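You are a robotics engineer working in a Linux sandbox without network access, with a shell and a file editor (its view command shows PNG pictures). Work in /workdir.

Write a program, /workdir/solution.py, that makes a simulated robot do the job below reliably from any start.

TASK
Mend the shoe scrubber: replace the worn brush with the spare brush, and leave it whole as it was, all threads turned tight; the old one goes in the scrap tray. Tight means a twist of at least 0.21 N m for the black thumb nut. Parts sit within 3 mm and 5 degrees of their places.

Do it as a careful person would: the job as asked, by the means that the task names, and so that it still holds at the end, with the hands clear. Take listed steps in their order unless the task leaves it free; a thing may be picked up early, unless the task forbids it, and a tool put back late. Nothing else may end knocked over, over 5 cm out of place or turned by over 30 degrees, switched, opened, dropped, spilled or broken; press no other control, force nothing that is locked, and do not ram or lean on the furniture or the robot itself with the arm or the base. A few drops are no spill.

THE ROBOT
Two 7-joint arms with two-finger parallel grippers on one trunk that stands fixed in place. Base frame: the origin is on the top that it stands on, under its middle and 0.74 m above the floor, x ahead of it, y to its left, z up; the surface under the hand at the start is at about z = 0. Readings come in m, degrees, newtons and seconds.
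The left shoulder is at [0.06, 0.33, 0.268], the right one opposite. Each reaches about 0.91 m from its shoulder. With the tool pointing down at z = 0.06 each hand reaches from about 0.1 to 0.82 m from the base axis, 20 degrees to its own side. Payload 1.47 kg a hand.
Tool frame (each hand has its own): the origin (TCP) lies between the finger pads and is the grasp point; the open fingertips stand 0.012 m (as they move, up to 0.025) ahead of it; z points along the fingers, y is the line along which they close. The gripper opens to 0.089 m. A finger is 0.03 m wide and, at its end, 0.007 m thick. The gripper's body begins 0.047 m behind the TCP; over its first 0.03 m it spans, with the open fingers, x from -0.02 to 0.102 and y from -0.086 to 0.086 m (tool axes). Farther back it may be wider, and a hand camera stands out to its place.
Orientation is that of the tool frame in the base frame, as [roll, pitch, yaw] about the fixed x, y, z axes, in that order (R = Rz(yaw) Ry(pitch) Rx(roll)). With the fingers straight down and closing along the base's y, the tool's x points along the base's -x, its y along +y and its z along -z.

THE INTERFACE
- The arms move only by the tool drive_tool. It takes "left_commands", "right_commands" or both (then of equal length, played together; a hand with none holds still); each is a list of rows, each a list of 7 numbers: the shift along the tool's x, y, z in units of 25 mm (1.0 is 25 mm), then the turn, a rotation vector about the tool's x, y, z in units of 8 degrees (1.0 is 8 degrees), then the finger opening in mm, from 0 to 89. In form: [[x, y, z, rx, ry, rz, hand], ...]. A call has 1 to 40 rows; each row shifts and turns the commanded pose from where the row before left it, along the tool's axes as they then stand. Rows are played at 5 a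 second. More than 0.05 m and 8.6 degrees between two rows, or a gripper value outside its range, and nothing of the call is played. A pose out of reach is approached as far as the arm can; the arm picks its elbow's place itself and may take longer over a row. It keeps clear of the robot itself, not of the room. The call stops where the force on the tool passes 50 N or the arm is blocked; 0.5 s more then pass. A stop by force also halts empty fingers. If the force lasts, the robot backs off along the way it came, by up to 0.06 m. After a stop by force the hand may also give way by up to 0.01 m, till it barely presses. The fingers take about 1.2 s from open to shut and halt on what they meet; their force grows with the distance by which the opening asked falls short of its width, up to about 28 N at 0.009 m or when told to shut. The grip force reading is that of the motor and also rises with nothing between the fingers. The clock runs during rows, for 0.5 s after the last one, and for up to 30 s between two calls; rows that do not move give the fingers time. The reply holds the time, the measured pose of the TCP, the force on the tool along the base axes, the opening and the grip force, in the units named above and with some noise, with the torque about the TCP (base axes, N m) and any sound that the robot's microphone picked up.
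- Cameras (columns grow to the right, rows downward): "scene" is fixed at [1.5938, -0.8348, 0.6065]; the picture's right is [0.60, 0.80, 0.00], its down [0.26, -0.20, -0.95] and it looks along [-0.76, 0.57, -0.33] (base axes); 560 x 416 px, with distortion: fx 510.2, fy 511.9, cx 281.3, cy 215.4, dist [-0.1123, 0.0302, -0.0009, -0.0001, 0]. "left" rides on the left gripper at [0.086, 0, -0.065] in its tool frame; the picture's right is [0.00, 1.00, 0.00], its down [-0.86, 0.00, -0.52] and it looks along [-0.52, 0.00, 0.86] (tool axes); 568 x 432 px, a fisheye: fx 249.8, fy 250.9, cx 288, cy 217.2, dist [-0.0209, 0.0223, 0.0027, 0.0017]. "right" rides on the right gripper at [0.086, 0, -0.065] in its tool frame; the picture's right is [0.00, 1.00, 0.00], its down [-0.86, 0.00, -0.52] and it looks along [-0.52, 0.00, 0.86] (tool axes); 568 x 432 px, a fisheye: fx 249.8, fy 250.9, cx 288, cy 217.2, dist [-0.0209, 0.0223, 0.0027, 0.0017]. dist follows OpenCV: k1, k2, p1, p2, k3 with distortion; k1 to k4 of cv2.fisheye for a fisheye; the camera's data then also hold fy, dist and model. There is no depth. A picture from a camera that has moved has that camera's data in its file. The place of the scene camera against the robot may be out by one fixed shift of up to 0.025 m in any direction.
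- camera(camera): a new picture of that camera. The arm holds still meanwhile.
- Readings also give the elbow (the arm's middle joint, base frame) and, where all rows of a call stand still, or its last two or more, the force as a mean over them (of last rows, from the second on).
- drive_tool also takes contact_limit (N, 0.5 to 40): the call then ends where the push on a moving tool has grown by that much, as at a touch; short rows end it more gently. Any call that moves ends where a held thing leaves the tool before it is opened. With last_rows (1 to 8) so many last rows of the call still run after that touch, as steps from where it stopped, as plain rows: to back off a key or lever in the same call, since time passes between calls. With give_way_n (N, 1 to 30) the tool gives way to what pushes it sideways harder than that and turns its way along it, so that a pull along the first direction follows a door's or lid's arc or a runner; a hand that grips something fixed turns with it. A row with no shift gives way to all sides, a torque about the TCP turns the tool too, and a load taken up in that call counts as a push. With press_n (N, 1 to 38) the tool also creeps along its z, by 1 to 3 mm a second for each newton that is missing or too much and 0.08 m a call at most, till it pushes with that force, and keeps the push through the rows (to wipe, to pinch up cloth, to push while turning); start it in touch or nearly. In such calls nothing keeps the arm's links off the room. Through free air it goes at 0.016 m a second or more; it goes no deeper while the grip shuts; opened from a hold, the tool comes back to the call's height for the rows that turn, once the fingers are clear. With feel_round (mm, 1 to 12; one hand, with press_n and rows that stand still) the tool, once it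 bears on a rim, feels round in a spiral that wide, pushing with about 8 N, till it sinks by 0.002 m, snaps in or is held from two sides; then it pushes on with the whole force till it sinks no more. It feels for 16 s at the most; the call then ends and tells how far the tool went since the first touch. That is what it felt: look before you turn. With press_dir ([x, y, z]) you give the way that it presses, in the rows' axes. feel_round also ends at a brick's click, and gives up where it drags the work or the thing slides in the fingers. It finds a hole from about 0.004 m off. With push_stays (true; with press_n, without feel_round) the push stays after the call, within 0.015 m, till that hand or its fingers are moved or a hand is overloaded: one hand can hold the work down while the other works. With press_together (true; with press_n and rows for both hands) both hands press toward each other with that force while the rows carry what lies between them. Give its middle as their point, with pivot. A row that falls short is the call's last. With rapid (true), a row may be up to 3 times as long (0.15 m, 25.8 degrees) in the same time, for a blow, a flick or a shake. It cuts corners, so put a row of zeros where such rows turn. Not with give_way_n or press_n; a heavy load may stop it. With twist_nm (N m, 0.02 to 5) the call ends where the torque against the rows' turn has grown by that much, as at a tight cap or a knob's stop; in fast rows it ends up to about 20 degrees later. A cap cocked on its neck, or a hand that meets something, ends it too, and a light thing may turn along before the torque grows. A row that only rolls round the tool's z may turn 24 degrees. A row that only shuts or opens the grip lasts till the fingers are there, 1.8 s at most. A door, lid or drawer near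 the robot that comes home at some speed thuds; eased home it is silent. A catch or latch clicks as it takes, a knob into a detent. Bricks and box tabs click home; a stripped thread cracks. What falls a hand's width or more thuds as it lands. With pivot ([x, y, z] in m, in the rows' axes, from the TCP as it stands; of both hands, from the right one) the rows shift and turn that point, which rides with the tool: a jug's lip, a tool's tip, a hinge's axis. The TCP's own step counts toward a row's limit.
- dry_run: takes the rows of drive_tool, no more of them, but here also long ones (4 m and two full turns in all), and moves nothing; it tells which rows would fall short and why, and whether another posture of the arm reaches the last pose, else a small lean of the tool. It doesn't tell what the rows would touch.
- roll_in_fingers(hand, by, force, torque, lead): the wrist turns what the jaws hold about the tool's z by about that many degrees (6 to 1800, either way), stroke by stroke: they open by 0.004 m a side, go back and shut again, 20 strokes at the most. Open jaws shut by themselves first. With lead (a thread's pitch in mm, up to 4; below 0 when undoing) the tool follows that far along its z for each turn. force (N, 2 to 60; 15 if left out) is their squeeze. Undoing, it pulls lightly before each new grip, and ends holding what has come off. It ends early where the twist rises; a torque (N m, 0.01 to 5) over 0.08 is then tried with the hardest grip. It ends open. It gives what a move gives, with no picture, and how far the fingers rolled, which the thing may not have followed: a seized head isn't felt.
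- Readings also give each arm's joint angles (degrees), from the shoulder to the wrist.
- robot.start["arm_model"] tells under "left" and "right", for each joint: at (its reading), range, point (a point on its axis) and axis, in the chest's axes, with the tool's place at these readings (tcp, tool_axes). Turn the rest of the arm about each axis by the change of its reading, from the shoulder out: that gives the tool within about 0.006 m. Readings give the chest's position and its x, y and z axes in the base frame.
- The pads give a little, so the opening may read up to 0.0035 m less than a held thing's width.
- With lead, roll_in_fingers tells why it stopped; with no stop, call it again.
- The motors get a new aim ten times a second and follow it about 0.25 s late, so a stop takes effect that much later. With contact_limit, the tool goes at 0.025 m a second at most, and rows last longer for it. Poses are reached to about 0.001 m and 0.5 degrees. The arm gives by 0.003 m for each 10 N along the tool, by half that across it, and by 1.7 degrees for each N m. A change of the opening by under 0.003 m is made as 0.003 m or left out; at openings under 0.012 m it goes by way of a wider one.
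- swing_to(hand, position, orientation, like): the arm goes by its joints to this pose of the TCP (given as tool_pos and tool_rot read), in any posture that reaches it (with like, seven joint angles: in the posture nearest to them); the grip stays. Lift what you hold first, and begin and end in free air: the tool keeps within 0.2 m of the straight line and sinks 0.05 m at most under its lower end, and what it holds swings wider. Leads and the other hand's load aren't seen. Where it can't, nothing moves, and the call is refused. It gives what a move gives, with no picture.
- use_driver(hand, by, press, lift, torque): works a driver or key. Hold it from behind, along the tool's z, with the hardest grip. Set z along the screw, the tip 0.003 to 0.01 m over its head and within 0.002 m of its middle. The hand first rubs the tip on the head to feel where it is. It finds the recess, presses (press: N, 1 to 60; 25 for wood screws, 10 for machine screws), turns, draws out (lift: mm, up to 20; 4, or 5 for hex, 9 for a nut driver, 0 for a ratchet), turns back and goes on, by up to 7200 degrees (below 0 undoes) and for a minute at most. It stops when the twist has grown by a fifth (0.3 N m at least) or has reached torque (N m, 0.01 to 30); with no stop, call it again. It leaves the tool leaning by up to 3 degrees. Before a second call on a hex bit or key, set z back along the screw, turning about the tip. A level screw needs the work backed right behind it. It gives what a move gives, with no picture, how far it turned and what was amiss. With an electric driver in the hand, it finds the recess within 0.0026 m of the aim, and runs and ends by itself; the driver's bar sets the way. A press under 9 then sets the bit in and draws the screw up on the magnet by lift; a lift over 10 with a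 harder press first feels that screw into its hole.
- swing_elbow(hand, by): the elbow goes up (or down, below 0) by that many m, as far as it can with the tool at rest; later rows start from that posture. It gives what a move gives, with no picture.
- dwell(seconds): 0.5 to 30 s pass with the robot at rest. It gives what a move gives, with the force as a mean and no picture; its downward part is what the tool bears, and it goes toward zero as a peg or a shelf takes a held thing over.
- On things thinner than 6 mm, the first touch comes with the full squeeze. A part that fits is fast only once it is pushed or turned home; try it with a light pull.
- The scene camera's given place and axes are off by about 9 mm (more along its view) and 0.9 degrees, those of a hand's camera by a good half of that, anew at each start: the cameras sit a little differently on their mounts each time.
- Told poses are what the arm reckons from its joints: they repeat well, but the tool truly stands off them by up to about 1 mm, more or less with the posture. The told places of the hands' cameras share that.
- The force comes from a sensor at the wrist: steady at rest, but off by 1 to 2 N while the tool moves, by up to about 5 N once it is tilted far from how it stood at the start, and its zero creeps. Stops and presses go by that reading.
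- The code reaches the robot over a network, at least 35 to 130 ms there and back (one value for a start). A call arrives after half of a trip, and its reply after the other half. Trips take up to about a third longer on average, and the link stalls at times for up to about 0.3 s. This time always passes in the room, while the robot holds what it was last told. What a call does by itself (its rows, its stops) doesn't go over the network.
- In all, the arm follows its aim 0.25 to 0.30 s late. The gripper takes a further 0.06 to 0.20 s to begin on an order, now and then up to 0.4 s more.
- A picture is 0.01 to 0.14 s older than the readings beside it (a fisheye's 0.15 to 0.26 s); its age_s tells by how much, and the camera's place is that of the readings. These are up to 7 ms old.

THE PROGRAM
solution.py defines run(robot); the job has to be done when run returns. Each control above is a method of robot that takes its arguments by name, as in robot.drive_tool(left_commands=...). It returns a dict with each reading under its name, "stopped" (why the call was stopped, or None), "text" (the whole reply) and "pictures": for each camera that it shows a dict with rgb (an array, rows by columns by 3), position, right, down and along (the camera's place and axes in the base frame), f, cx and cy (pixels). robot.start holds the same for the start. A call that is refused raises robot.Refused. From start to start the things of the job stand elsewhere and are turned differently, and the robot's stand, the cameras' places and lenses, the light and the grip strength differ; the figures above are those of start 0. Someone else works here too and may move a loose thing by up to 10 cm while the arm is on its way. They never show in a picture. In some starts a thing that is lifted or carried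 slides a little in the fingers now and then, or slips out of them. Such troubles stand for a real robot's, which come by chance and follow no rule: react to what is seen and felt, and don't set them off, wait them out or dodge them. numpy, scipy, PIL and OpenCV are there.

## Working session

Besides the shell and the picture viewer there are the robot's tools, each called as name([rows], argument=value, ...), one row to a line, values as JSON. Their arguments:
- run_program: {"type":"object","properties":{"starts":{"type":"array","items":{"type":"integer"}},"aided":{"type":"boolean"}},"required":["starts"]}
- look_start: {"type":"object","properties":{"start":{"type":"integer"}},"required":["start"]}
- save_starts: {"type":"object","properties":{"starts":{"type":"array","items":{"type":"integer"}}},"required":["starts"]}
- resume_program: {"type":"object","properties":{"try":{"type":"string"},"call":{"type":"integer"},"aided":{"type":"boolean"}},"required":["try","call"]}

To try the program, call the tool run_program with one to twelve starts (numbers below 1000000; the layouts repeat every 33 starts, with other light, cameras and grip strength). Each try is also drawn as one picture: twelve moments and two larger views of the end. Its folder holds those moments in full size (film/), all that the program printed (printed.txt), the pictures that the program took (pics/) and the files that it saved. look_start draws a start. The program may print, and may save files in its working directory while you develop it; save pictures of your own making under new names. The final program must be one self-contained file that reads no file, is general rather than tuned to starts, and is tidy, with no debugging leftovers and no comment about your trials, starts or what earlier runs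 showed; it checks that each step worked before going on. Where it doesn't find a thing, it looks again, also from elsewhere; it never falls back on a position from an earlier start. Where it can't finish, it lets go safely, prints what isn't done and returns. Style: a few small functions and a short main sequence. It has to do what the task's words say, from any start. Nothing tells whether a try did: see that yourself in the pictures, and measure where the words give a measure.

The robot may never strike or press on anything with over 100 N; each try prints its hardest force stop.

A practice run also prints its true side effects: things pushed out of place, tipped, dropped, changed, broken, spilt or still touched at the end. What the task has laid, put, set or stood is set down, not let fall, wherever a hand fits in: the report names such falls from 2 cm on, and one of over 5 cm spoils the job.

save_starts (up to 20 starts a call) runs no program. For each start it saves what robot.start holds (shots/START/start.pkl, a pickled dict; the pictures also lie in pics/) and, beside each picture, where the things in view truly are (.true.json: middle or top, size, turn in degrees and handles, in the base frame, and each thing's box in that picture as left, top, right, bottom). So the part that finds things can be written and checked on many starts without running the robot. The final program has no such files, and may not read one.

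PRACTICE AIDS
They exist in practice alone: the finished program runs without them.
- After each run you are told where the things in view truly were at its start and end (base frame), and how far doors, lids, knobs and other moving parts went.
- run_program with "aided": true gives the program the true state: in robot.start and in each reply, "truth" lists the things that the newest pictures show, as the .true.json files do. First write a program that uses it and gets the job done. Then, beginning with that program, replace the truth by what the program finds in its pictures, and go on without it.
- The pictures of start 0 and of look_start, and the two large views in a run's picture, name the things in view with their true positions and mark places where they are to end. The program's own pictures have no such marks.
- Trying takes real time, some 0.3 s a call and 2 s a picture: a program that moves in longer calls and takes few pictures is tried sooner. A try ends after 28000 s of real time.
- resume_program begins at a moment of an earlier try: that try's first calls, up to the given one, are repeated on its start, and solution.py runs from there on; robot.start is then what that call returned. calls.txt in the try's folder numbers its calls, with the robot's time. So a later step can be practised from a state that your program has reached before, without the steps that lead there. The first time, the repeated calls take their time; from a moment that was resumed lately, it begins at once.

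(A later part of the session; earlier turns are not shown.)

```bash
cd /workdir/src; cat a_head.py b_vision.py
```

```text
"""Mend the shoe scrubber: take it apart, swap the worn brush for the spare one, and screw it together again.

Things are found by matching their shapes to the hand cameras' pictures. Lengths are in metres, angles in degrees.
"""
from collections import namedtuple
from itertools import product

import cv2
import numpy as np
from numpy.linalg import inv, norm
from scipy import ndimage
from scipy.spatial.transform import Rotation

HOVER = 0.19        # height of the grasp point at which a hand and its load pass over the scrubber
HIGH = 0.36         # height at which they pass over the leaflet too
LEAD = 0.00125      # rise of the thumb nuts' thread in one turn
TIGHT = 0.33        # N m, comfortably over the 0.21 asked for
ROLL = 23.5         # turn of the wrist in one row of a stroke
STIFFNESS = 6000    # N for each metre that the tool is pushed aside
MOST_LEAN = 55      # how far the hand can lean over without touching the table
TRIES = 8
STILL = np.zeros(6)


class Trouble(Exception):
    """The job cannot be finished."""


class Mishap(Trouble):
    """A step went wrong in a way that another try may put right."""


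# ---------------------------------------------------------------- poses

def frame(x=0.0, y=0.0, z=0.0, yaw=0.0, pitch=0.0, roll=0.0):
    pose = np.eye(4)
    pose[:3, :3] = Rotation.from_euler('xyz', [roll, pitch, yaw], degrees=True).as_matrix()
    pose[:3, 3] = x, y, z
    return pose


def downward(x, y, z, facing, lean=0.0):
    """A tool pose with the fingers down and the camera looking towards `facing`."""
    return frame(x, y, z, facing, 180 + lean)


def nudge(vector):
    pose = frame(*vector[:3])
    pose[:3, :3] = Rotation.from_rotvec(vector[3:]).as_matrix()
    return pose


def change(pose, goal):
    """The shift and the rotation vector that lead from a pose to a goal, in the pose's own axes."""
    step = inv(pose) @ goal
    return np.r_[step[:3, 3], Rotation.from_matrix(step[:3, :3]).as_rotvec()]


def raised(pose, by):
    return frame(z=by) @ pose


def at_height(pose, z):
    return raised(pose, z - pose[2, 3])


def drawn_back(tool, by):
    """A tool pose shifted upwards along the jaws' faces, so that the fingers clear what is between them."""
    up = tool[2, :3] * [1, 0, 1]
    return tool @ frame(*(by * up / norm(up)))


def slipped_out(tool):
    """A tool pose shifted back along the table, so that a part set down askew sinks off the lower finger."""
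    return frame(*(-0.05 * abs(tool[2, 1]) * tool[:2, 2])) @ tool


def moved(pose, points):
    return points @ pose[:3, :3].T + pose[:3, 3]


def heading(pose):
    return np.degrees(np.arctan2(-pose[0, 1], pose[1, 1]))


def tilt(pose):
    return np.degrees(np.arccos(np.clip(pose[2, 2], -1, 1)))


def apart(a, b):
    return norm(a[:2, 3] - b[:2, 3])


def wrap(angle):
    return (angle + 180) % 360 - 180


# ---------------------------------------------------------------- shapes

Solid = namedtuple('Solid', 'colour low high corner hole')


def box(colour, x, y, z, corner=0.002, hole=False):
    """An upright box with rounded corners. Its colour is None if its outline is of no use, 'any' if it has none."""
    x, y = (np.sort(side) if np.ndim(side) else (-side, side) for side in (x, y))
    return Solid(colour, np.array([x[0], y[0], z[0]]), np.array([x[1], y[1], z[1]]), corner, hole)


def disc(colour, x, y, radius, z, hole=False):
    return box(colour, (x - radius, x + radius), (y - radius, y + radius), z, radius, hole)


def placed(solids, pose):
    """The upright boxes round solids that are brought to a pose."""
    corners = [moved(pose, lattice(solid.low, solid.high, (2, 2, 2))) for solid in solids]
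    return [solid._replace(low=points.min(0), high=points.max(0), corner=solid.corner if tilt(pose) < 1 else 0)
            for solid, points in zip(solids, corners)]


def lattice(low, high, counts):
    axes = [np.linspace(a, b, n) for a, b, n in zip(low, high, counts)]
    return np.stack(np.meshgrid(*axes, indexing='ij'), -1).reshape(-1, len(axes))


def core(solid):
    """Points well inside a solid."""
    inset = np.minimum((solid.high - solid.low) / 4, 0.01) + solid.corner * np.array([0.1, 0.1, 0])
    return lattice(solid.low + inset, solid.high - inset, (7, 3, 3))


def distance(points, solids):
    """How far each point is from the nearest of the solids."""
    low, high = np.array([[solid.low, solid.high] for solid in solids]).swapaxes(0, 1)
    corner = np.array([solid.corner for solid in solids])
    beyond = np.maximum(low - points[..., None, :], points[..., None, :] - high)
    sideways = norm((beyond[..., :2] + corner[:, None]).clip(0), axis=-1) - corner
    return np.hypot(sideways.clip(0), beyond[..., 2].clip(0)).min(-1)


def hidden(points, eye, solids):
    """Which points have one of the solids between them and the eye."""
    bounds = np.reshape([[solid.low, solid.high] for solid in solids if not solid.hole], (-1, 2, 1, 3))
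    crossings = (bounds - points) / (eye - points + 1e-9)
    return (crossings.min(1).max(2).clip(0) < crossings.max(1).min(2).clip(None, 1)).any(0)


def outline(solid, step):
    """Points round a solid as seen from above, and the directions that lead out of it there."""
    middle, half = (solid.low + solid.high)[:2] / 2, (solid.high - solid.low)[:2] / 2 - solid.corner
    points, normals = [], []
    if solid.corner > 0.003:
        count = 4 * max(3, round(2.4 * solid.corner / step))
        for angle in (np.arange(count) + 0.5) * 2 * np.pi / count:
            normals.append(np.array([np.cos(angle), np.sin(angle)]))
            points.append(np.sign(normals[-1]) * half)
    for normal in np.array([[1.0, 0], [-1, 0], [0, 1], [0, -1]]):
        along = np.abs(normal[::-1]) * half
        count = int(2 * norm(along) / step)
        for share in (np.arange(count) + 0.5) / max(count, 1):
            normals.append(normal)
            points.append(normal * half + (2 * share - 1) * along)
    normals = np.reshape(normals, (-1, 2))
    return middle + np.reshape(points, (-1, 2)) + normals * solid.corner, normals


def sole_brush(bristles):
    return [box('wood', 0.088, 0.0182, (0, 0.0115), 0.005),
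            box(bristles, 0.063, 0.016, (0.014, 0.029 if bristles == 'yellow' else 0.026)),
            *(disc('any', x, 0, 0.0038, (0, 0.0115), hole=True) for x in (-0.077, 0.077))]


def fingers(width):
    """The gripper as its own camera sees it."""
    tip = np.interp(width, [0.02, 0.045, 0.06, 0.075, 0.089], [0.025, 0.0233, 0.021, 0.017, 0.0123])
    jaw = width / 2
    spans = [((jaw - 0.002, jaw + 0.012), (-0.045, 0.002)), ((jaw, jaw + 0.028), (-0.06, -0.018)),
             ((0.02, jaw + 0.04), (-0.1, -0.045))]
    return [box(None, (-0.04, 0.037), 0.012, (-0.1, -0.045)),
            *(box(None, (-0.04, 0.043), (0.012 * side, 0.06 * side), (-0.1, -0.045)) for side in (1, -1)),
            *(box(None, 0.018, side * np.array(y), tip + np.array(z)) for y, z in spans for side in (1, -1))]


def hand_balls(width=0.06):
    """The room that the hand needs, as balls (x, y, z, radius): four for its body, four for the fingers, and their tips."""
    body = [[0, 0, -0.11, 0.055], [0, 0, -0.2, 0.06], [0.085, 0, -0.075, 0.028], [0.05, 0, -0.1, 0.035]]
    finger = [(0, 0.015, -0.025, 0.018), (0, 0.03, -0.055, 0.018),
              *((x, 0.004, z, 0.005) for x in (-0.011, 0.011) for z in (0, 0.018))]
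    return np.array(body + [[x, side * (width / 2 + y), z, radius] for x, y, z, radius in finger for side in (1, -1)])


BASE = [box('green', 0.13, 0.108, (0, 0.0044), 0.012),
        *(box(None, (0.094 * side, 0.122 * side), 0.095, (0.007, 0.021)) for side in (1, -1)),
        *(disc(None, 0.108 * side, 0, 0.004, (0.021, 0.096)) for side in (1, -1)),
        *placed(sole_brush('yellow'), frame(0, 0.074, 0.007)), *placed(sole_brush('yellow'), frame(0, -0.074, 0.007))]
SIDE_BRUSH = [box('wood', 0.092, (-0.0321, -0.0182), (0.003, 0.0575)), box('steel', 0.095, (-0.041, 0.0138), (0, 0.0028)),
              box('moss', 0.085, (-0.052, -0.0321), (0.025, 0.055)), disc(None, 0, 0, 0.008, (0.003, 0.062)),
              *(disc('any', x, 0, 0.0043, (0, 0.0028), hole=True) for x in (-0.0702, 0.0702))]
NUT = [disc('black', 0, 0, 0.0159, (0.0066, 0.0192)), disc('brass', 0, 0, 0.0086, (0, 0.0066))]
TRAY = [box('red', 0.118, 0.058, (0, 0.034), 0.01)]
LEAFLET = [box(None, 0.235, (-0.105 + 0.466 * z, 0.105), (z, z + 0.045)) for z in np.arange(0, 0.26, 0.045)]  # with a margin
STAND = [box(None, (-0.1, 0.055), 0.045, (0, 0.12)), box(None, (-0.1, 0.01), 0.025, (0.12, 1)),
         *(disc(None, 0.06, y, radius, (z, 0.33)) for y in (-0.33, 0.33) for radius, z in ((0.06, 0), (0.09, 0.2)))]
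NUT_WIDTH = 0.031
STUD_TOP = 0.096
NUT_SEAT = 0.083
THREAD_TOP = 0.091      # height of a nut's foot where it begins to take the thread


def colour_marks(solids):
    """Points that show each solid's colour from above (weight over 0) and points beside it that do not.

    Steel has the table's colour: it is known by being plain up to a sharp edge, and counts only if it lies on top.
    """
    marks = []
    top = max(solids, key=lambda solid: solid.high[2] - solid.hole)
    colours = {solid.colour for solid in solids if solid.colour != 'steel' or solid is top} - {None, 'any'}
    for colour in sorted(colours):
        own = [solid for solid in solids if solid.colour == colour]
        on, beside = [], []
        for solid in own:
            pitch, inset, outset = (0.02, 0.014, 0.0005) if colour == 'steel' else (0.01, 0.004 + solid.corner / 4, 0.009)
            counts = np.clip((solid.high - solid.low)[:2] / pitch, 2, 12).astype(int)
            edge, normals = outline(solid, 0.025)
            for group, flat in ((on, lattice(solid.low[:2] + inset, solid.high[:2] - inset, counts)),
                                (beside, edge + outset * normals)):
                points = np.c_[flat, np.full(len(flat), solid.high[2] + 1e-4)]
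                group.extend(points[~hidden(points, np.array([0, 0, 9.0]), solids)])
        for group, sign in ((on, 1), (beside, -1)):
            marks += [(point, colour, sign / len(group) / len(colours)) for point in group]
    return marks


def leaflet_marks():
    """The pictures printed on the leaflet's leaning face, and the white paper round each of them."""
    pictures = [*((u, 0.192, 0.042, 0.036) for u in (-0.137, -0.04, 0.058, 0.155)),
                (-0.148, 0.053, 0.045, 0.04), (-0.035, 0.07, 0.055, 0.055), (0.128, 0.07, 0.068, 0.072)]
    marks = []
    for u, v, wide, tall in pictures:
        face = frame(-0.007, -0.091, 0, roll=65) @ frame(u, v)
        corner = np.array([wide, tall, 0])
        for reach, sign in ((0.25, -1), (1, 1)):
            points = moved(face, lattice(-reach * corner, reach * corner, (2, 2, 1)))
            marks += [(point, 'pale', sign / 4 / len(pictures)) for point in points]
    return marks


class Thing:
    def __init__(self, name, solids, turns=(0, 180)):
        self.name, self.own_solids, self.turns = name, solids, turns    # it looks the same after each of the turns
        self.pose = None
        self.level = True       # known to stand upright and flat
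        self.parts = []

    @property
    def solids(self):
        return self.own_solids + [s for part in self.parts for s in placed(part.own_solids, part.seat)]


# A way to grip a part. A makeshift one only serves to set it down, tipped so that it rights itself, and take it anew.
Grasp = namedtuple('Grasp', 'pose width makeshift tipped', defaults=(False, np.eye(4)))


class Part(Thing):
    """A loose part: its seat on the scrubber, how far over that it meets its pins or stud, how it may lie and be gripped."""

    def __init__(self, name, solids, turns, seat, entry, rolls, grasps):
        super().__init__(name, solids, turns)
        self.seat, self.entry, self.grasps = seat, entry, grasps
        self.threaded = solids is NUT
        self.skin = np.array([[*point, z] for solid in solids if not solid.hole
                              for point in outline(solid, 0.012)[0] for z in (solid.low[2], solid.high[2])])
        self.stances = [self.resting(frame(roll=roll)) for roll in rolls]

    def variations(self, pose):
        """Turns of a pose that the part's colours do not tell apart."""
        middle = frame(*moved(pose, self.skin).mean(0))
        if self.threaded:
            return [middle @ frame(yaw=yaw) @ inv(middle) @ pose for yaw in range(0, 360, 45 if 1 < tilt(pose) < 179 else 360)]
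        axis = pose[:3, 0]
        return [middle @ nudge(np.r_[0, 0, 0, pitch * np.cross([0, 0, 1], axis)]) @ inv(middle) @ pose for pitch in (0, -0.2, 0.2)]

    def resting(self, turned):
        """The pose at which the part, so turned, touches the table."""
        return raised(turned, -moved(turned, self.skin)[:, 2].min())


def makeshift_brush_grasps(roll, y, z, width, offsets):
    """For a brush that lies rolled over by an angle; the fingertips reach to (y, z) of its cross-section."""
    tipped = frame(roll=roll - np.clip(roll, -MOST_LEAN, MOST_LEAN))
    holds = [downward(along, 0, 0.005 * (lean != 0), turn, lean) @ frame(z=-0.023)
             for along, turn, lean in product(offsets, (0, 180), (0, -30, 30))]
    return [Grasp(frame(0, y, z, roll=-roll) @ hold, width, True, tipped) for hold in holds]


def makeshift_nut_grasps(turn):
    return [Grasp(downward(0, 0, 0.013, turn, lean) @ frame(x=shift, z=-0.02), NUT_WIDTH, True,
                  frame(pitch=min(MOST_LEAN - lean, 0)) @ frame(yaw=-turn))
            for lean in range(30, 181, 30) for shift in ((-0.008,) if lean > 120 else (0, -0.01, 0.01))]


def make_nut(yaw):
    turns = range(0, 360, 30)
    grasps = [grasp for turn in turns for grasp in (Grasp(downward(0, 0, 0.028, turn), NUT_WIDTH), *makeshift_nut_grasps(turn))]
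    return Part('thumb nut', NUT, turns, frame(yaw=yaw) @ frame(0.108, 0, NUT_SEAT), 0.005, (0, 47, 90, 180), grasps)


def make_side_brush(yaw):
    """It is gripped across its foot and bristles; if it lies on its bristles, by the sleeve, which lets it be stood up."""
    by_sleeve = frame(0, 0.0128, 0.0495, roll=-40)
    ways = [(0, -0.022, 0.031, 0.061, [0]), (0, -0.035, 0.031, 0.034, [-0.035, 0.035]),
            (90, -0.016, 0.031, 0.062, [0]), (-95, -0.012, 0.029, 0.059, [0, -0.035, 0.035]),
            (173, -0.0136, 0.02, 0.055, [0, -0.035, 0.035])]
    grasps = [*(Grasp(downward(0, -0.022, 0.054, turn), 0.061) for turn in (0, 180)),
              *(Grasp(by_sleeve @ downward(0, 0, 0, turn), 0.017, True, frame(roll=-6)) for turn in (90, -90)),
              *(grasp for way in ways for grasp in makeshift_brush_grasps(*way))]
    return Part('side brush', SIDE_BRUSH, (0,), frame(yaw=yaw) @ frame(0.108, 0, 0.021, -90), STUD_TOP - 0.021,
                (0, 64, 90, -95, 173), grasps)


def make_sole_brush(name, bristles):
    """It is gripped near its middle. The worn one may also be taken by one end with the hand leaning, which reaches farther."""
    holds = [(0.015, 0), (0.06, 35)] if bristles == 'brown' else [(0.015, 0)]
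    along, ends = [0, -0.05, 0.05], [-0.081, 0.081]
    ways = [(0, 0, 0.004, 0.036, along), (0, 0, 0.019, 0.032, [0]), *((roll, 0, 0.012, 0.036, along) for roll in (180, -180)),
            *((roll, 0, *way) for roll in (90, -90) for way in ((0.015, 0.03, along), (0.006, 0.0115, ends))),
            *((roll, -0.00018 * roll, 0.00011 * abs(roll), 0.042, along) for roll in (25, -25, 50, -50))]
    grasps = [*(Grasp(frame(yaw=turn) @ downward(x, 0, 0.027, 0, lean), 0.036) for x, lean in holds for turn in (0, 180)),
              *(grasp for way in ways for grasp in makeshift_brush_grasps(*way))]
    return Part(name, sole_brush(bristles), (0, 180), frame(0, 0, 0.007), 0.011, (0, 96, -96, 180), grasps)


# ---------------------------------------------------------------- seeing

def ramp(values, zero, one):
    return np.clip((values - zero) / (one - zero), 0, 1)


def sample(image, pixels):
    """The image's values at a 2-D array of pixel positions."""
    return cv2.remap(image, pixels.astype(np.float32), None, cv2.INTER_LINEAR)


def table_white(picture):
    """The logarithm of the table's colour, as that camera shows it."""
    levels = np.log(picture['rgb'][:330].reshape(-1, 3) + 6.0)
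    tint = levels - levels[:, 1:2]
    grey = (norm(tint, axis=1) < 0.2) & (levels[:, 1] > 4.4)
    grey &= norm(tint - np.median(tint[grey], axis=0), axis=1) < 0.06
    return np.median(levels[grey], axis=0).astype(np.float32)


def sort_colours(rgb, white):
    """How surely each pixel has each of the colours that matter here."""
    levels = np.log(cv2.GaussianBlur(rgb, (0, 0), 0.6) + 6) - white
    light = levels[..., 1]
    warm, blue = levels[..., 0] - light, levels[..., 2] - light
    tint = np.hypot(warm, blue)
    green = ramp(warm, -0.06, -0.2)
    edges = cv2.dilate(ramp(np.hypot(*np.gradient(light)), 0.015, 0.04), np.ones((5, 5)))
    return dict(green=green, moss=np.maximum(green, ramp(light, -0.6, -1) * ramp(warm, 0.06, 0)),
                red=ramp(warm, 0.45, 0.7), brass=ramp(blue, -0.2, -0.4) * ramp(warm, 0, 0.08),
                wood=ramp(warm, 0.06, 0.14) * ramp(warm, 0.6, 0.45) * ramp(blue, -0.1, -0.2) * ramp(blue, -0.95, -0.7),
                yellow=ramp(-blue - 1.5 * warm, 0.05, 0.2) * ramp(warm, 0, 0.08) * ramp(light, -0.1, -0.4),
                black=ramp(light, -0.25, -0.9) * ramp(tint, 0.25, 0.15),
                brown=ramp(light, -0.7, -1.2) * ramp(warm, -0.08, 0) * ramp(tint, 0.6, 0.4),
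                pale=ramp(tint, 0.17, 0.1) * ramp(light, -0.85, -0.6), steel=1 - cv2.GaussianBlur(edges, (0, 0), 2))


class View:
    """One picture of a hand camera."""

    def __init__(self, hand, picture):
        self.hand, self.picture, self.tool = hand, picture, hand.pose
        self.told = frame(*picture['position'])
        self.told[:3, :3] = Rotation.from_matrix(np.c_[picture['right'], picture['down'], picture['along']]).as_matrix()
        self.rgb = cv2.GaussianBlur(picture['rgb'].astype(np.float32), (0, 0), 0.6)
        self.colours = sort_colours(self.rgb, hand.white)
        self.unexplained = {colour: shown.copy() for colour, shown in self.colours.items()}
        self.screens = []       # the poses and solids of things that may hide the one that is looked for
        self.past_fingers = np.zeros(self.rgb.shape[:2], np.float32)
        cv2.circle(self.past_fingers, (round(picture['cx']), round(picture['cy'])), 268, 1, -1)
        self.past_fingers[:4], self.past_fingers[-4:] = 0, 0
        self.blank(self.past_fingers, fingers(hand.width), self.tool, 0)
        self.past_load = self.past_fingers.copy()
        if hand.load:
            self.blank(self.past_load, hand.load.solids, self.tool @ hand.held, 0.004)

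    @property
    def camera(self):
        return self.told @ self.hand.mount

    def pixels(self, points, pose=np.eye(4), camera=None):
        x, y, z = np.moveaxis(moved(inv(self.camera if camera is None else camera) @ pose, points), -1, 0)
        radius = np.hypot(x, y) + 1e-12
        angle = np.arctan2(radius, z)
        scale = angle * np.polyval([*self.picture['dist'][::-1], 1], np.minimum(angle, 1.6) ** 2) / radius
        return np.stack([self.picture['f'] * scale * x + self.picture['cx'],
                         self.picture['fy'] * scale * y + self.picture['cy']], -1)

    def blank(self, mask, solids, pose, margin):
        for solid in solids:
            corners = self.pixels(lattice(solid.low - margin, solid.high + margin, (5, 5, 5)), pose)
            cv2.fillConvexPoly(mask, cv2.convexHull(corners.round().astype(np.int32)), 0)

    def explain(self, thing):
        """Keep a thing whose place is known from misleading a search for another."""
        solids = [solid for solid in thing.solids if solid.colour not in (None, 'any', 'steel')]
        for solid in solids:
            self.blank(self.unexplained[solid.colour.replace('green', 'moss')], [solid], thing.pose, 0.001)
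        if thing.parts:
            self.screens.append((thing.pose, solids))

    def screened(self, points, pose):
        """Which points have a known thing in front of them."""
        return np.any([hidden(moved(inv(at) @ pose, points), (inv(at) @ self.camera)[:3, 3], solids)
                       for at, solids in self.screens], axis=0)


def colour_map(views, colour, points):
    """How surely a 2-D array of points has a colour, near and steep views counting most; and which are seen at all."""
    total, weights = 0, 1e-9
    for view in views:
        pixels, ray = view.pixels(points), view.camera[:3, 3] - points
        weight = sample(view.past_load, pixels) * ray[..., 2].clip(0) ** 2 / norm(ray, axis=-1) ** 4
        total, weights = total + weight * sample(view.unexplained[colour], pixels), weights + weight
    return (total / weights).astype(np.float32), weights > 1e-3


def floor_grid(middle, radius, cell):
    count = 2 * round(radius / cell) + 1
    corner = np.array([count // 2 * cell, count // 2 * cell, 0])
    return lattice(np.r_[middle, 0] - corner, np.r_[middle, 0] + corner, (count, count, 1)).reshape(count, count, 3)


def search(views, marks, turns, near, radius, cell=0.005):
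    """Upright poses round a given one at which the marks suit the pictures, best first, with scores up to 1."""
    pad = int(max(norm(point[:2]) for point, _, _ in marks) / cell) + 1
    grid = floor_grid(near[:2, 3], radius + pad * cell, cell)
    size = len(grid) - 2 * pad
    layers = {}
    for point, colour, _ in marks:
        key = colour, round(point[2], 2)
        if key not in layers:
            shown, seen = colour_map(views, colour, grid + [0, 0, point[2]])
            layers[key] = np.where(seen, shown, np.float32(0.3))
    yaws = heading(near) + (np.arange(-180, 180, 4 * len(turns)) / len(turns) if len(turns) <= 2 else np.zeros(1))
    scores = np.zeros((len(yaws), size, size), np.float32)
    for score, yaw in zip(scores, yaws):
        shifts = np.round(moved(frame(yaw=yaw), np.array([mark[0] for mark in marks])) / cell).astype(int) + pad
        for (point, colour, weight), (i, j, _) in zip(marks, shifts):
            score += weight * layers[colour, round(point[2], 2)][i:i + size, j:j + size]
    best = scores.max(0)
    peaks = np.argwhere((best == ndimage.maximum_filter(best, 9)) & (best > 0.15))
    found = [(best[i, j], frame(*grid[i + pad, j + pad], yaws[scores[:, i, j].argmax()])) for i, j in peaks]
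    return sorted(found, key=lambda candidate: -candidate[0])


def resemblance(views, solids, pose):
    """How far the solids show their colours where they should be seen, judged by the one that does so least."""
    shares = []
    for solid in (solid for solid in solids if solid.colour not in (None, 'any', 'steel')):
        shown, seen, points = 0.0, 0.0, core(solid)
        for view in views:
            covered = hidden(points, (inv(pose) @ view.camera)[:3, 3], [s for s in solids if s is not solid])
            pixels = view.pixels(points, pose)[None]
            weight = sample(view.past_load, pixels)[0] * ~(covered | view.screened(points, pose))
            shown, seen = shown + sample(view.colours[solid.colour], pixels)[0] @ weight, seen + weight.sum()
        shares += [shown / seen] if seen > 10 * (len(views) + 1) else []
    return min(shares, default=0.5)


def rims(solid, eye):
    """The level edges where a solid turns away from the eye: points, outward directions and directions along them."""
    flat, normals = outline(solid, 0.004)
    side_seen = (((eye[:2] - flat) * normals).sum(1) > 0) & (not solid.hole)
    for z, way in ((solid.low[2], -1), (solid.high[2], 1)):
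        seen = side_seen != (way * (eye[2] - z) > 0)
        outward = np.c_[-normals, np.zeros(len(flat))] if solid.hole else np.c_[normals, np.full(len(flat), way)]
        yield np.c_[flat, np.full(len(flat), z)][seen], outward[seen], np.cross(outward[seen], [0, 0, 1])


def flanks(solid, eye):
    """The same for the two edges that run up its sides."""
    corners = lattice(solid.low[:2] + solid.corner, solid.high[:2] - solid.corner, (2, 2))
    rays = (corners - eye[:2]) / norm(corners - eye[:2], axis=1, keepdims=True)
    heights = np.arange(solid.low[2] + 0.002, solid.high[2] - 0.001, 0.003)[:, None]
    for aside in (rays[:, ::-1] * [-1, 1], rays[:, ::-1] * [1, -1]):
        outer = np.argmax(rays @ aside.mean(0))
        points = np.r_[corners[outer] + solid.corner * aside[outer], 0] + heights * [0, 0, 1]
        yield points, np.tile([*aside[outer], 0], (len(points), 1)), np.tile([0, 0, 1], (len(points), 1))


def silhouette(solids, eye, upright):
    """The solids' edges that the eye sees against a background, with the colours inside them."""
    edges = []
    for solid in (solid for solid in solids if solid.colour not in (None, 'moss')):
        for points, outward, along in [*rims(solid, eye), *(() if upright else flanks(solid, eye))]:
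            outside = points + 0.001 * outward * [1, 1, 0] * (-1 if solid.hole else 1)
            outside[:, 2] += np.copysign(0.0005, eye[2] - points[:, 2])
            seen = ~hidden(outside, eye, [s for s in solids if s is not solid])
            edges.append((points[seen], outward[seen], along[seen], np.full(seen.sum(), solid.colour)))
    return [np.concatenate(column) for column in zip(*edges)]


Edges = namedtuple('Edges', 'view points normals across pixels found blur')


def find_edges(view, solids, pose, reach, in_hand):
    """Look up to about `reach` pixels across each expected edge for a real one with the right colour inside it."""
    points, normals, along, colours = silhouette(solids, (inv(pose) @ view.camera)[:3, 3], tilt(pose) < 30)
    pixels = view.pixels(points, pose)
    shown = sample(view.past_fingers if in_hand else view.past_load, pixels[None])[0] > 0.99
    shown &= ~view.screened(points, pose)
    points, normals, along, colours, pixels = (column[shown] for column in (points, normals, along, colours, pixels))
    if not shown.any():
        return Edges(view, points, normals, pixels, pixels, np.zeros(0, bool), np.zeros(0))
    along = view.pixels(points + 1e-4 * along, pose) - pixels
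    along /= norm(along, axis=1, keepdims=True)
    across = along[:, ::-1] * [1, -1]
    across *= np.sign(((view.pixels(points + 1e-4 * normals, pose) - pixels) * across).sum(1, keepdims=True))
    steps = np.arange(-reach - 3, reach + 3.01, 0.5)
    lines = pixels[:, None] + across[:, None] * steps[:, None]
    profile = sum(sample(view.rgb, lines + k * along[:, None]) for k in (-1, 0, 1)) / 3
    slope = norm(profile[:, 2:] - profile[:, :-2], axis=2)[:, 5:-5]
    share = np.tile(-steps / 10, (len(lines), 1))
    for colour in set(colours) - {'any', 'steel'}:
        share[colours == colour] = sample(view.colours[colour], lines[colours == colour])
    contrast = np.maximum(share[:, :-12], share[:, 3:-9]) - np.minimum(share[:, 12:], share[:, 9:-3])
    steps = steps[6:-6]
    score = slope.clip(0, 40) * contrast.clip(0, 1) * np.exp(-0.5 * (steps / reach) ** 2)
    score = score[:, 1:-1] * (slope[:, 1:-1] >= slope[:, :-2]) * (slope[:, 1:-1] > slope[:, 2:])
    best = score.argmax(1) + 1
    before, peak, after = (slope[np.arange(len(best)), best + k] for k in (-1, 0, 1))
    offset = steps[best] + 0.25 * (before - after) / np.minimum(before - 2 * peak + after, -1e-6)
    ragged = np.isin(colours, BRISTLES) * 0.3 / norm(moved(pose, points) - view.camera[:3, 3], axis=1)
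    return Edges(view, points, normals, across, pixels + across * offset.clip(-reach, reach)[:, None],
                 score.max(1) > 4, np.hypot(1, ragged))


BRISTLES = ('yellow', 'brown', 'moss')
FLAT = (0.03, 0.03, 0, 0, 0, 0.3)           # how far a fit may shift (m) and turn (radians) a thing along each axis
ASKEW = (0.03, 0.03, 0.03, 0.2, 0.2, 0.3)
SLIDE = (0.005, 0.001, 0.005, 0.02, 0.05, 0.02)   # the same for a load, in the axes of the tool
CAMERA_PLAY = (0.004, 0.004, 0.008, 0.008, 0.008, 0.008)
ROUGH, FINE = (14, 10, 7, 5, 3, 2, 2), (5, 3, 2, 2)


def fit(views, solids, guess, play, reaches=ROUGH, in_hand=False, calibrate=False):
    """The pose near the guess that lays the solids' edges on the pictures', and the share of them that it explains.

    A load moves about the grasp point. With `calibrate`, the place of the camera on its hand is corrected too.
    """
    hand = views[0].hand
    mount = hand.mount
    play = np.r_[play, np.multiply(CAMERA_PLAY, calibrate)]
    free = np.diag(play)[:, play > 0]
    shift = np.zeros(free.shape[1])
    pivot = views[0].tool if in_hand else frame(*guess[:3, 3])

    def posed(trial):
        return pivot @ nudge((free @ trial)[:6]) @ inv(pivot) @ guess

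    def misses(trial, edges):
        pose, camera = posed(trial), mount @ nudge((free @ trial)[6:])
        return np.concatenate([((e.view.pixels(e.points, pose, e.view.told @ camera) - e.pixels) * e.across).sum(1)
                               / e.blur for e in edges])

    for reach in reaches:
        edges = [find_edges(view, solids, posed(shift), reach, in_hand) for view in views]
        found = np.concatenate([e.found for e in edges])
        if found.sum() < 6:
            return guess, 0.0
        miss = misses(shift, edges)
        slopes = np.array([(misses(shift + 1e-4 * axis, edges) - miss) / 1e-4 for axis in np.eye(len(shift))]).T
        step = np.zeros(len(shift))
        for _ in range(6):
            weighted = slopes.T * found / (1 + ((miss + slopes @ step) / (0.25 * reach)) ** 2)
            step = -np.linalg.solve(weighted @ slopes + reach * np.eye(len(shift)), weighted @ miss + reach * shift)
        shift = shift + step
        hand.mount = mount @ nudge((free @ shift)[6:])
    explained = found & (np.abs(miss + slopes @ step) < 1.2)
    lengthwise = np.abs(np.concatenate([e.normals for e in edges])[:, 0]) > 0.7
    shares = [explained[group].mean() for group in (lengthwise, ~lengthwise) if group.sum() >= 6]
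    return posed(shift), min(shares, default=0.0) * min(explained.sum() / (10 * len(views)), 1)
```

```bash
cd /workdir/src; cat c_hand.py; sed -n 1,300p d_job.py
```

```text
# ---------------------------------------------------------------- moving

EASY_POSTURE = [-75, -28, 0, 122, 0, 87, 0]


class Hand:
    """One arm with its gripper, its camera and what it holds."""

    def __init__(self, robot, name, side):
        self.robot, self.name, self.side = robot, name, side
        self.readings = robot.start
        self.shoulder = np.array([0.06, 0.33 * side, 0.268])
        self.home = downward(0.145, 0.65 * side, HIGH, 180 + 75 * side)
        self.mount, self.calibrated = np.eye(4), False
        self.white = table_white(robot.start['pictures'][name])
        self.opening = self.width
        self.setbacks = []      # poses at which it has tried in vain to take or to leave something
        self.load = self.grasp = None   # the part in the fingers, and how they took it
        self.gripped = self.held = None     # its pose in the tool's frame when it was taken, and as last seen

    def reading(self, name):
        return self.readings[f'{self.name}_{name}']

    @property
    def pose(self):
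        return frame(*self.reading('tool_pos'), *self.reading('tool_rot')[::-1])

    @property
    def width(self):
        return self.reading('gripper_width')

    def bearing(self, pose):
        x, y = pose[:2, 3] - self.shoulder[:2]
        return np.degrees(np.arctan2(y, x))

    def wind(self, pose):
        """How far the wrist is turned from the middle of its range at this pose."""
        return wrap(heading(pose) - self.bearing(pose) - 180)

    def wound(self, point, wind, lean=0.0):
        return downward(*point, self.bearing(frame(*point)) + 180 + wind, lean)

    def strain(self, pose):
        """How awkward a pose is for the arm, with the way down to it; infinite if out of reach."""
        line = np.array([pose[:3, 3], pose[:3, 3] - 0.25 * pose[:3, 2]])     # the grasp point and the hand's root
        tip, root = line - self.shoulder
        crank = np.cross(np.cross(pose[:3, 2], tip * [1, 1, 0]), pose[:3, 2])
        wrist = root - 0.076 * crank / norm(crank)
        stretch = max(norm(wrist), norm(wrist + [0, 0, max(HOVER - pose[2, 3], 0)]))
        from_other_arm = norm(line[:, :2] - self.shoulder[:2] * [1, -1], axis=1).min()
        cramped = norm(tip[:2]) < 0.11 or norm(root[:2]) < 0.16 or norm(wrist) < 0.125 or from_other_arm < 0.25
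        if stretch > 0.628 or cramped or line[:, 0].min() < 0.08 or abs(self.wind(pose)) > 160:
            return np.inf
        setbacks = sum(norm(change(pose, other) / np.repeat([0.03, 0.7], 3)) < 1 for other in self.setbacks)
        return (((norm(tip[:2]) - 0.42) / 0.2) ** 2 + (max(0.42 - from_other_arm, 0) / 0.08) ** 2
                + (self.wind(pose) / 120) ** 2 + 20 * (1 + pose[2, 2]) + 15 * setbacks)

    def vantage(self, place, height):
        """The point over a place, or as near to that as may be, where the wrist can turn freely."""
        points = np.linspace([*place[:2, 3], height], [0.45, 0.25 * self.side, height], 30)
        return next(point for point in points
                    if self.strain(self.wound(point, 0)) < 1.5 and norm((point - self.shoulder)[:2]) > 0.22)

    def look(self):
        return View(self, self.robot.camera(camera=self.name)['pictures'][self.name])

    def drive(self, steps, **limits):
        """Play steps given in the tool's axes. Tells whether they were cut short; notices a load that is lost."""
        rows = [[*map(float, np.r_[step[:3] / 0.025, np.degrees(step[3:]) / 8]), 1000 * self.opening] for step in steps]
        for first in range(0, len(rows), 40):
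            self.readings = self.robot.drive_tool(**{f'{self.name}_commands': rows[first:first + 40]}, **limits)
            if self.readings['stopped']:
                break
        if self.load and (self.width < self.opening + 0.004 or 'left the tool' in str(self.readings['stopped'])):
            part, self.load = self.load, None
            part.pose, part.level = frame(*(self.pose @ self.held)[:2, 3]), False
            raise Mishap(f'the {part.name} slipped out of the fingers')
        return bool(self.readings['stopped'])

    def follow(self, poses, speed, turn=8, **limits):
        """Go straight from pose to pose, turning by at most `turn` degrees in a row."""
        steps = []
        for whole in map(change, [self.pose, *poses], poses):
            count = int(max(norm(whole[:3]) / (speed / 5), np.degrees(norm(whole[3:])) / turn)) + 1
            steps += [change(nudge(whole * k / count), nudge(whole * (k + 1) / count)) for k in range(count)]
        return self.drive(steps + [STILL], rapid=turn > 8, **limits)

    def move(self, goal, speed=0.1):
        self.follow([goal], speed)

    def creep(self, goal, force=6, speed=0.025):
        """Go slowly to a pose near by. Tells whether something was touched on the way."""
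        return self.follow([goal], speed, contact_limit=force)

    def path(self, goal):
        """Poses on the way to a far goal that keep off the shoulder and turn the wrist within its range."""
        start = self.pose
        joint = self.side * self.reading('joint angles')[6]
        spin = self.wind(goal) - joint - wrap(self.wind(start) - joint) + wrap(self.bearing(goal) - self.bearing(start))
        lean = change(frame(yaw=spin) @ start, goal) * [0, 0, 0, 1, 1, 1]
        ends = np.array([start[:3, 3], goal[:3, 3]]) - self.shoulder
        nearest = min(0.26, *norm(ends[:, :2], axis=1))
        step, turn = (0.035, 7.5) if self.load else (0.06, 20)
        count = int(max(norm(ends[1] - ends[0]) / step, (abs(spin) + np.degrees(norm(lean))) / turn)) + 1
        poses = []
        for share in np.arange(1, count + 1) / count:
            point = ends[0] + share * (ends[1] - ends[0])
            point[:2] *= max(1, nearest / norm(point[:2]))
            poses.append(frame(yaw=spin * share) @ start @ nudge(lean * share))
            poses[-1][:3, 3] = point + self.shoulder
        return poses

    def cruise(self, goal):
        self.follow(self.path(goal), *((0.22, 8) if self.load else (0.4, 24)))

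    def rise(self, height=HOVER):
        if self.pose[2, 3] < height - 0.005:
            self.move(at_height(self.pose, height), 0.12)

    def swing(self, pose):
        """Go to a pose by the joints, which brings the elbow back to its usual place. Tells whether a way was found."""
        try:
            self.readings = self.robot.swing_to(hand=self.name, position=pose[:3, 3].tolist(), like=EASY_POSTURE,
                                                orientation=[180, 0, float(wrap(heading(pose) + 180))])
        except self.robot.Refused:
            return False
        return True

    def go_home(self):
        self.rise(HIGH)
        if not self.swing(self.home):
            self.cruise(self.home)
            self.swing(self.home)

    def grip(self, opening):
        self.opening = float(np.clip(opening, 0, 0.088))
        self.drive([STILL])

    def let_go(self):
        """Open the fingers round a load that rests on something, and draw the hand away."""
        part, self.load = self.load, None
        part.pose = self.pose @ self.held
        if abs(self.pose[2, 1]) > 0.1:
            self.opening = self.width + 0.007
            self.move(raised(self.pose, 0.002), 0.004)
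            self.creep(slipped_out(self.pose))
        else:
            self.grip(self.width + 0.012)
        self.move(drawn_back(self.pose, 0.05), 0.06)
        self.rise()

    def yield_step(self):
        """The step that lets the tool give way to the push of a fixed thing between its jaws."""
        return np.array([0, self.pose[:3, 1] @ self.reading('wrist_force') / STIFFNESS, 0, 0, 0, 0])

    def spin(self, angle, rise, first=STILL, row=ROLL, **limits):
        """Turn anticlockwise on the spot while rising a little. Tells whether a limit ended the turn."""
        count = int(abs(angle) / row) + 1
        step = -np.array([0, 0, rise, 0, 0, np.radians(angle)]) / count
        return self.drive([first] + [step] * count + [STILL], rapid=row > 8, **limits)

    def twist(self, angle, **options):
        """Turn a gripped nut, following its thread."""
        return self.spin(angle, LEAD * angle / 360, self.yield_step(), **options)

# ---------------------------------------------------------------- the bench

TABLE = frame(0.5, 0.1)
LOOKOUTS = [(0.36, 0.36), (0.36, -0.22), (0.3, 0.1), (0.55, -0.2), (0.35, 0.6), (0.3, -0.4)]    # left and right by turns

Way = namedtuple('Way', 'effort hand grasp opening direct')     # a direct way gets the part to its place in one grip


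class Bench:
    """What is where on the table, and how the hands get about over it."""

    def __init__(self, robot):
        self.hands = [Hand(robot, 'left', 1), Hand(robot, 'right', -1)]
        self.lookouts = [(self.hands[k % 2], frame(*place)) for k, place in enumerate(LOOKOUTS)]
        self.nuts = [make_nut(yaw) for yaw in (0, 180)]
        self.side_brushes = [make_side_brush(yaw) for yaw in (0, 180)]
        self.worn, self.spare = make_sole_brush('worn brush', 'brown'), make_sole_brush('spare brush', 'yellow')
        self.spare.level = False
        self.scrubber = Thing('scrubber', BASE)
        self.scrubber.parts = [*self.nuts, *self.side_brushes, self.worn]
        self.tray, self.leaflet = Thing('scrap tray', TRAY), Thing('leaflet', LEAFLET, (0,))
        self.stand = Thing('robot', STAND)
        self.stand.pose = np.eye(4)
        self.grid = floor_grid(TABLE[:2, 3], 0.6, 0.01)
        self.bare = None    # the cells of the grid where the table top is seen

    def things(self, but=()):
        """All that stands on the table by itself."""
        skipped = [*but, *self.scrubber.parts, *(hand.load for hand in self.hands)]
        return [thing for thing in (self.stand, self.leaflet, self.scrubber, self.tray, self.worn, self.spare,
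                                    *self.nuts, *self.side_brushes) if thing.pose is not None and thing not in skipped]

    def holder(self, part):
        return self.scrubber if part in self.scrubber.parts else part

    def pose_of(self, part):
        return self.scrubber.pose @ part.seat if part in self.scrubber.parts else part.pose

    def host(self, part):
        return self.tray if part is self.worn else self.scrubber

    def places(self, part):
        """The poses at which a part may end."""
        if part is self.worn:
            return [self.tray.pose @ frame(x, y, 0.004, turn)
                    for x in (0, -0.018, 0.018) for y in (0, -0.016, 0.016) for turn in part.turns]
        return [self.scrubber.pose @ part.seat @ frame(yaw=turn) for turn in part.turns]

    def hand_with(self, part):
        return next((hand for hand in self.hands if hand.load is part), None)

    def gaps(self, poses, balls, but=()):
        """For each ball that rides on the tool, its least gap to the things round it at any of the poses."""
        middles = np.array([moved(pose, balls[:, :3]) for pose in poses])
        return np.min([distance(moved(inv(thing.pose), middles), thing.solids) for thing in self.things(but)],
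                      axis=(0, 1)) - balls[:, 3]

    def effort(self, hand, pose, width=0.06, but=()):
        """How awkward and how cramped a pose is; infinite if the hand cannot come down to it."""
        strain, balls = hand.strain(pose), hand_balls(width)
        heights = moved(pose, balls[:, :3])[:, 2] - balls[:, 3]
        if strain == np.inf or heights.min() < -0.005:
            return np.inf
        way = [*(drawn_back(pose, by) for by in (0, 0.01, 0.02)), raised(pose, 0.03), at_height(pose, max(HOVER, pose[2, 3]))]
        gaps = self.gaps(way, balls, but)
        if gaps[:4].min() < 0 or gaps[4:8].min() < -0.005:
            return np.inf
        return strain + (max(0.03 - gaps.min(), 0) / 0.012) ** 2 + 4000 * np.r_[0.003 - gaps, 0.001 - heights].clip(0).sum()

    def travel(self, hand, goal):
        """Fly to a pose in free air, no higher than needed, with the other hand out of the way."""
        for other in self.hands:
            if other is not hand and apart(other.pose, other.home) > 0.02:
                other.go_home()
        if not hand.load and abs(hand.reading('joint angles')[4]) > 65:
            hand.go_home()
        if not self.fly(hand, goal):
            hand.go_home()
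            if not self.fly(hand, goal):
                raise Mishap(f'the {hand.name} hand did not get where it was sent')

    def fly(self, hand, goal):
        hand.rise()
        balls = hand_balls()
        if hand.load:
            balls = np.r_[balls, np.pad(moved(hand.held, hand.load.skin[::3]), ((0, 0), (0, 1)))]
        for height in (0, 0.27, HIGH):
            if self.gaps([at_height(pose, max(pose[2, 3], height)) for pose in hand.path(goal)], balls).min() > 0.025:
                break
        hand.rise(height)
        hand.cruise(at_height(goal, max(goal[2, 3], height)))
        if height > goal[2, 3]:
            hand.move(goal)
        return norm(change(hand.pose, goal) / [1, 1, 1, 5, 5, 5]) < 0.02

    def look_round(self, hand, place, height, lean=0.0):
        """Three views from over a place, each facing another way."""
        views = []
        for wind in np.array([1, 0, -1]) * np.copysign(110, hand.wind(hand.pose)):
            poses = [hand.wound(hand.vantage(place, z), wind, lean) for z in np.arange(height, HIGH + 0.05, 0.04)]
            self.travel(hand, next((pose for pose in poses if self.gaps([pose], hand_balls()).min() > 0.02), poses[-1]))
            views.append(hand.look())
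        return views

    def vacant(self, thing, pose):
        """Whether a thing could be at a pose: on the table, and not inside another thing."""
        if not isinstance(thing, Part):
            return True
        inside = self.gaps([pose], np.pad(core(thing.solids[0]), ((0, 0), (0, 1))), but=[thing, self.tray]) == 0
        return pose[0, 3] > 0.03 and inside.mean() < 0.2

    def candidates(self, views, thing, near, radius, stance=np.eye(4)):
        """Likely poses of a thing in a stance, with their scores."""
        found = search(views, colour_marks(placed(thing.solids, stance)), thing.turns, near, radius)
        return [(score, pose @ stance) for score, pose in found if self.vacant(thing, pose @ stance)]

    def guesses(self, views, part, near, radius, height):
        """Poses from which to begin fitting a part that may lie in any way on something of that height."""
        return [part.pose] + [pose for stance in part.stances
                              for _, guess in self.candidates(views, part, near, radius, raised(stance, height))[:3]
                              for pose in part.variations(guess)]

    def footing(self, part, pose):
        """How far a part at this pose is from resting, on the table in one of its stances or on another thing."""
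        heights, *resting = (np.sort(moved(at, part.skin)[:, 2]) for at in (pose, *part.stances))
        gaps = self.gaps([pose], np.pad(part.skin, ((0, 0), (0, 1))), but=[part, self.stand, self.leaflet])
        return min(np.abs(resting - heights).mean(1).min(), gaps.min() - min(heights[0], 0))

    def survey(self):
        """Find the scrubber, the spare, the tray, the leaflet and the bare table, from more places if need be."""
        views = []
        for hand in self.hands:
            hand.go_home()
        for first in range(0, len(self.lookouts), 2):
            for hand, place in self.lookouts[first:first + 2]:
                views += self.look_round(hand, place, HIGH + 0.03, lean=-15)
            if self.leaflet.pose is None:
                found = (search(some, leaflet_marks(), self.leaflet.turns, TABLE, 0.6, 0.008)
                         for some in (views[-6:], views[-6:-3], views[-3:]))
                self.leaflet.pose = next((best[0][1] for best in found if best and best[0][0] > 0.68), None)
            for thing, least in ((self.scrubber, 0.25), (self.tray, 0.4), (self.spare, 0.4)):
                found = self.candidates(views, thing, TABLE, 0.6)
                thing.pose = found[0][1] if found and found[0][0] > least else None
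            missing = [thing.name for thing in (self.scrubber, self.tray, self.spare) if thing.pose is None]
            if not missing and self.leaflet.pose is not None:
                break
        if missing:
            raise Trouble(f'the {" and the ".join(missing)} cannot be found')
        self.bare = (colour_map(views, 'pale', self.grid)[0] > 0.6) & (self.grid[..., 0] > 0.08)

    def calibrate(self, hand):
        """Learn how the camera sits on the hand from three views of the scrubber."""
        if apart(frame(*hand.vantage(self.scrubber.pose, HOVER)), self.scrubber.pose) < 0.11:
            views = self.look_round(hand, self.scrubber.pose, HOVER)
            found = self.candidates(views, self.scrubber, self.scrubber.pose, 0.13)
            if found:
                self.scrubber.pose = found[0][1]
            pose, share = fit(views, self.scrubber.solids, self.scrubber.pose, FLAT, calibrate=True)
            if share < 0.5:
                hand.mount = np.eye(4)
                raise Mishap('the views of the scrubber do not agree')
            self.scrubber.pose, hand.calibrated = pose, True

    def sight(self, views, thing, place, radius):
        """Find a thing afresh in the views, within some way of a place. Tells whether it is there."""
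        near = frame(*place[:2, 3], 0, heading(thing.pose))
        for view, other in product(views, self.things(but=[thing]) if isinstance(thing, Part) else []):
            view.explain(other)
        if thing.level:
            fits = (fit(views, thing.solids, at_height(guess, thing.pose[2, 3]), FLAT)
                    for _, guess in self.candidates(views, thing, near, radius)[:3])
            least = 0.6 if isinstance(thing, Part) else 0.4
            found = next((pose for pose, share in fits if share > least and self.vacant(thing, pose)), None)
        else:
            found = self.sight_fallen(views, thing, near, radius)
        thing.pose = thing.pose if found is None else found
        return found is not None

    def sight_fallen(self, views, part, near, radius):
        """The pose of a part that may lie in any way, judged by its edges, its colours and its footing; or None."""
        best, found = 1.2, None
        for height in np.arange(0.003, 0.1, 0.015):
            for guess in self.guesses(views, part, near, radius, height):
                pose, share = fit(views, part.solids, guess, ASKEW)
                if share > 0.58 and self.vacant(part, pose):
                    rating = share + resemblance(views, part.solids, pose) - 30 * self.footing(part, pose)
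                    best, found = (rating, pose) if rating > best else (best, found)
            if best > 1.55:
                break
        return found

    def locate(self, hand, thing):
        """Measure where a thing is from over it; if it is gone, look for it from higher up and from elsewhere."""
        if thing.level and self.sight([hand.look()], thing, thing.pose, 0.12):
            return
        thing.level = not isinstance(thing, Part)
        last = thing.pose
        if self.inspect(hand, thing, 0.2) and (apart(last, thing.pose) < 0.1 or self.inspect(self.nearest_hand(thing), thing)):
            return
        for looker, place in [(hand, last), *self.lookouts]:
            seen = self.sight(self.look_round(looker, place, HIGH), thing, place, 0.3)
            if seen and self.inspect(self.nearest_hand(thing), thing):
                return
        raise Trouble(f'the {thing.name} cannot be found')

    def inspect(self, hand, thing, radius=0.05):
        """Find a thing from three sides, close over the place where it is thought to be. Tells whether it is there."""
        found = self.sight(self.look_round(hand, thing.pose, HOVER + thing.pose[2, 3] / 2), thing, thing.pose, radius)
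        if found and tilt(thing.pose) < 4 and abs(thing.pose[2, 3]) < 0.003:
            thing.pose, thing.level = frame(*thing.pose[:2, 3], 0, heading(thing.pose)), True
        return found

    def confirm(self, view, thing):
        """Refine a thing's pose from close by."""
        pose, share = fit([view], thing.solids, thing.pose, FLAT, FINE)
        if share > 0.3:
            thing.pose = pose
        elif thing.level or resemblance([view], thing.solids[:1], thing.pose) < 0.5:
            thing.level = not isinstance(thing, Part)
            raise Mishap(f'the {thing.name} has been moved')

    def nearest_hand(self, part):
        return min((hand for hand in self.hands if hand.calibrated),
                   key=lambda hand: apart(frame(*hand.vantage(part.pose, HOVER)), part.pose) + apart(hand.pose, part.pose) / 20)

    def parking_places(self, hand, part, grasp, held):
        """Poses on clear table for a part that is held so, each after its cost, the nearest and roomiest first."""
        clear = self.bare.copy()
        for thing in self.things(but=[part]):
            clear &= distance(moved(inv(thing.pose), self.grid + [0, 0, 0.012]), thing.solids) > 0.009
        room = ndimage.distance_transform_edt(np.pad(clear, 1))[1:-1, 1:-1] * 0.01
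        stance = part.resting(grasp.tipped)
        jaws = moved(inv(held), np.array([[0, side * (grasp.width / 2 + 0.02), 0] for side in (1, -1)]))
        footprint = np.r_[moved(stance, np.r_[jaws, part.skin]), part.skin]
        reach = norm(self.grid[..., :2] - hand.shoulder[:2], axis=-1)
        way = norm(self.grid[..., :2] - hand.pose[:2, 3], axis=-1)
        places = []
        for yaw in range(0, 360, 15):
            shifts = np.round(moved(frame(yaw=yaw), footprint)[:, :2] / 0.01).astype(int)
            least = np.min([np.roll(room, -shift, (0, 1)) for shift in np.unique(shifts, axis=0)], axis=0)
            cost = way / 0.1 + (0.05 - least).clip(0) / (0.003 if grasp.makeshift else 0.01) + ((reach - 0.42) / 0.2) ** 2
            cost[(least < 0.02) | (reach < 0.24) | (reach > 0.64)] = np.inf
            for i, j in np.argwhere((cost == ndimage.minimum_filter(cost, 5)) & (cost < np.inf)):
                pose = frame(*self.grid[i, j], yaw) @ stance
                tool = raised(pose @ inv(held), 0.004)
                effort = max(self.effort(hand, at, grasp.width + 0.012, [part]) for at in (tool, slipped_out(tool)))
                places.append((cost[i, j] + effort, pose))
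        return sorted((place for place in places if place[0] < np.inf), key=lambda place: place[0])

    def best_place(self, hand, part, grasp):
        """The effort of putting a part into the handiest of its places with this grasp, and that place's number."""
        if grasp.makeshift:
            return np.inf, None
        return min((self.effort(hand, place @ grasp.pose, but=[part, self.host(part)]) + 0.02 * number, number)
                   for number, place in enumerate(self.places(part)))

    def way_in(self, hand, part, tool, width):
        """The effort of getting the fingers round a part, and their opening: wide at first, and narrow by turns."""
        odd_try = sum(len(other.setbacks) for other in self.hands) % 2
        return min((self.effort(hand, tool, width + slack, [self.holder(part)]) + 8 * (number != odd_try), width + slack)
                   for number, slack in enumerate((0.019, 0.007)))

    def ways_to_take(self, part, pose):
        """The ways to take a part at a pose, the easiest first."""
        seated, ways = part in self.scrubber.parts, []
        for hand, grasp in product(self.hands, part.grasps):
            allowed = not seated if grasp.makeshift else hand.calibrated and tilt(pose) < 20
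            if allowed and tilt(pose @ grasp.pose) > (179 if seated else 128):
                taking, opening = self.way_in(hand, part, pose @ grasp.pose, grasp.width)
                if taking < np.inf:
                    leaving = self.best_place(hand, part, grasp)[0]
                    detour = 40 + 0.1 * (180 - tilt(grasp.pose)) + 0.3 * tilt(grasp.tipped) + 100 * abs(grasp.pose[0, 3])
                    ways.append(Way(taking + min(leaving, detour), hand, grasp, opening, leaving < np.inf))
        return sorted(ways, key=lambda way: way.effort)


# ---------------------------------------------------------------- the steps of the job

def check_load(hand, view):
    """Measure how the load sits in the fingers."""
    pose, share = fit([view], hand.load.solids, view.tool @ hand.gripped, SLIDE, in_hand=True)
    if share > 0.3:
        hand.held = inv(view.tool) @ pose


def choose_way(bench, part):
    """The easiest way to take a part that also lets it be put down again."""
    if not bench.holder(part).level:
        bench.locate(bench.nearest_hand(part), part)
    to_park = part in bench.scrubber.parts and part is not bench.worn
    for way in bench.ways_to_take(part, bench.pose_of(part)):
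        if way.direct and not to_park or bench.parking_places(way.hand, part, way.grasp, inv(way.grasp.pose)):
            return way
    raise Trouble(f'no hand can get at the {part.name}')


def approach(bench, hand, part, grasp):
    """Bring the open fingers to just over a part."""
    holder = bench.holder(part)
```

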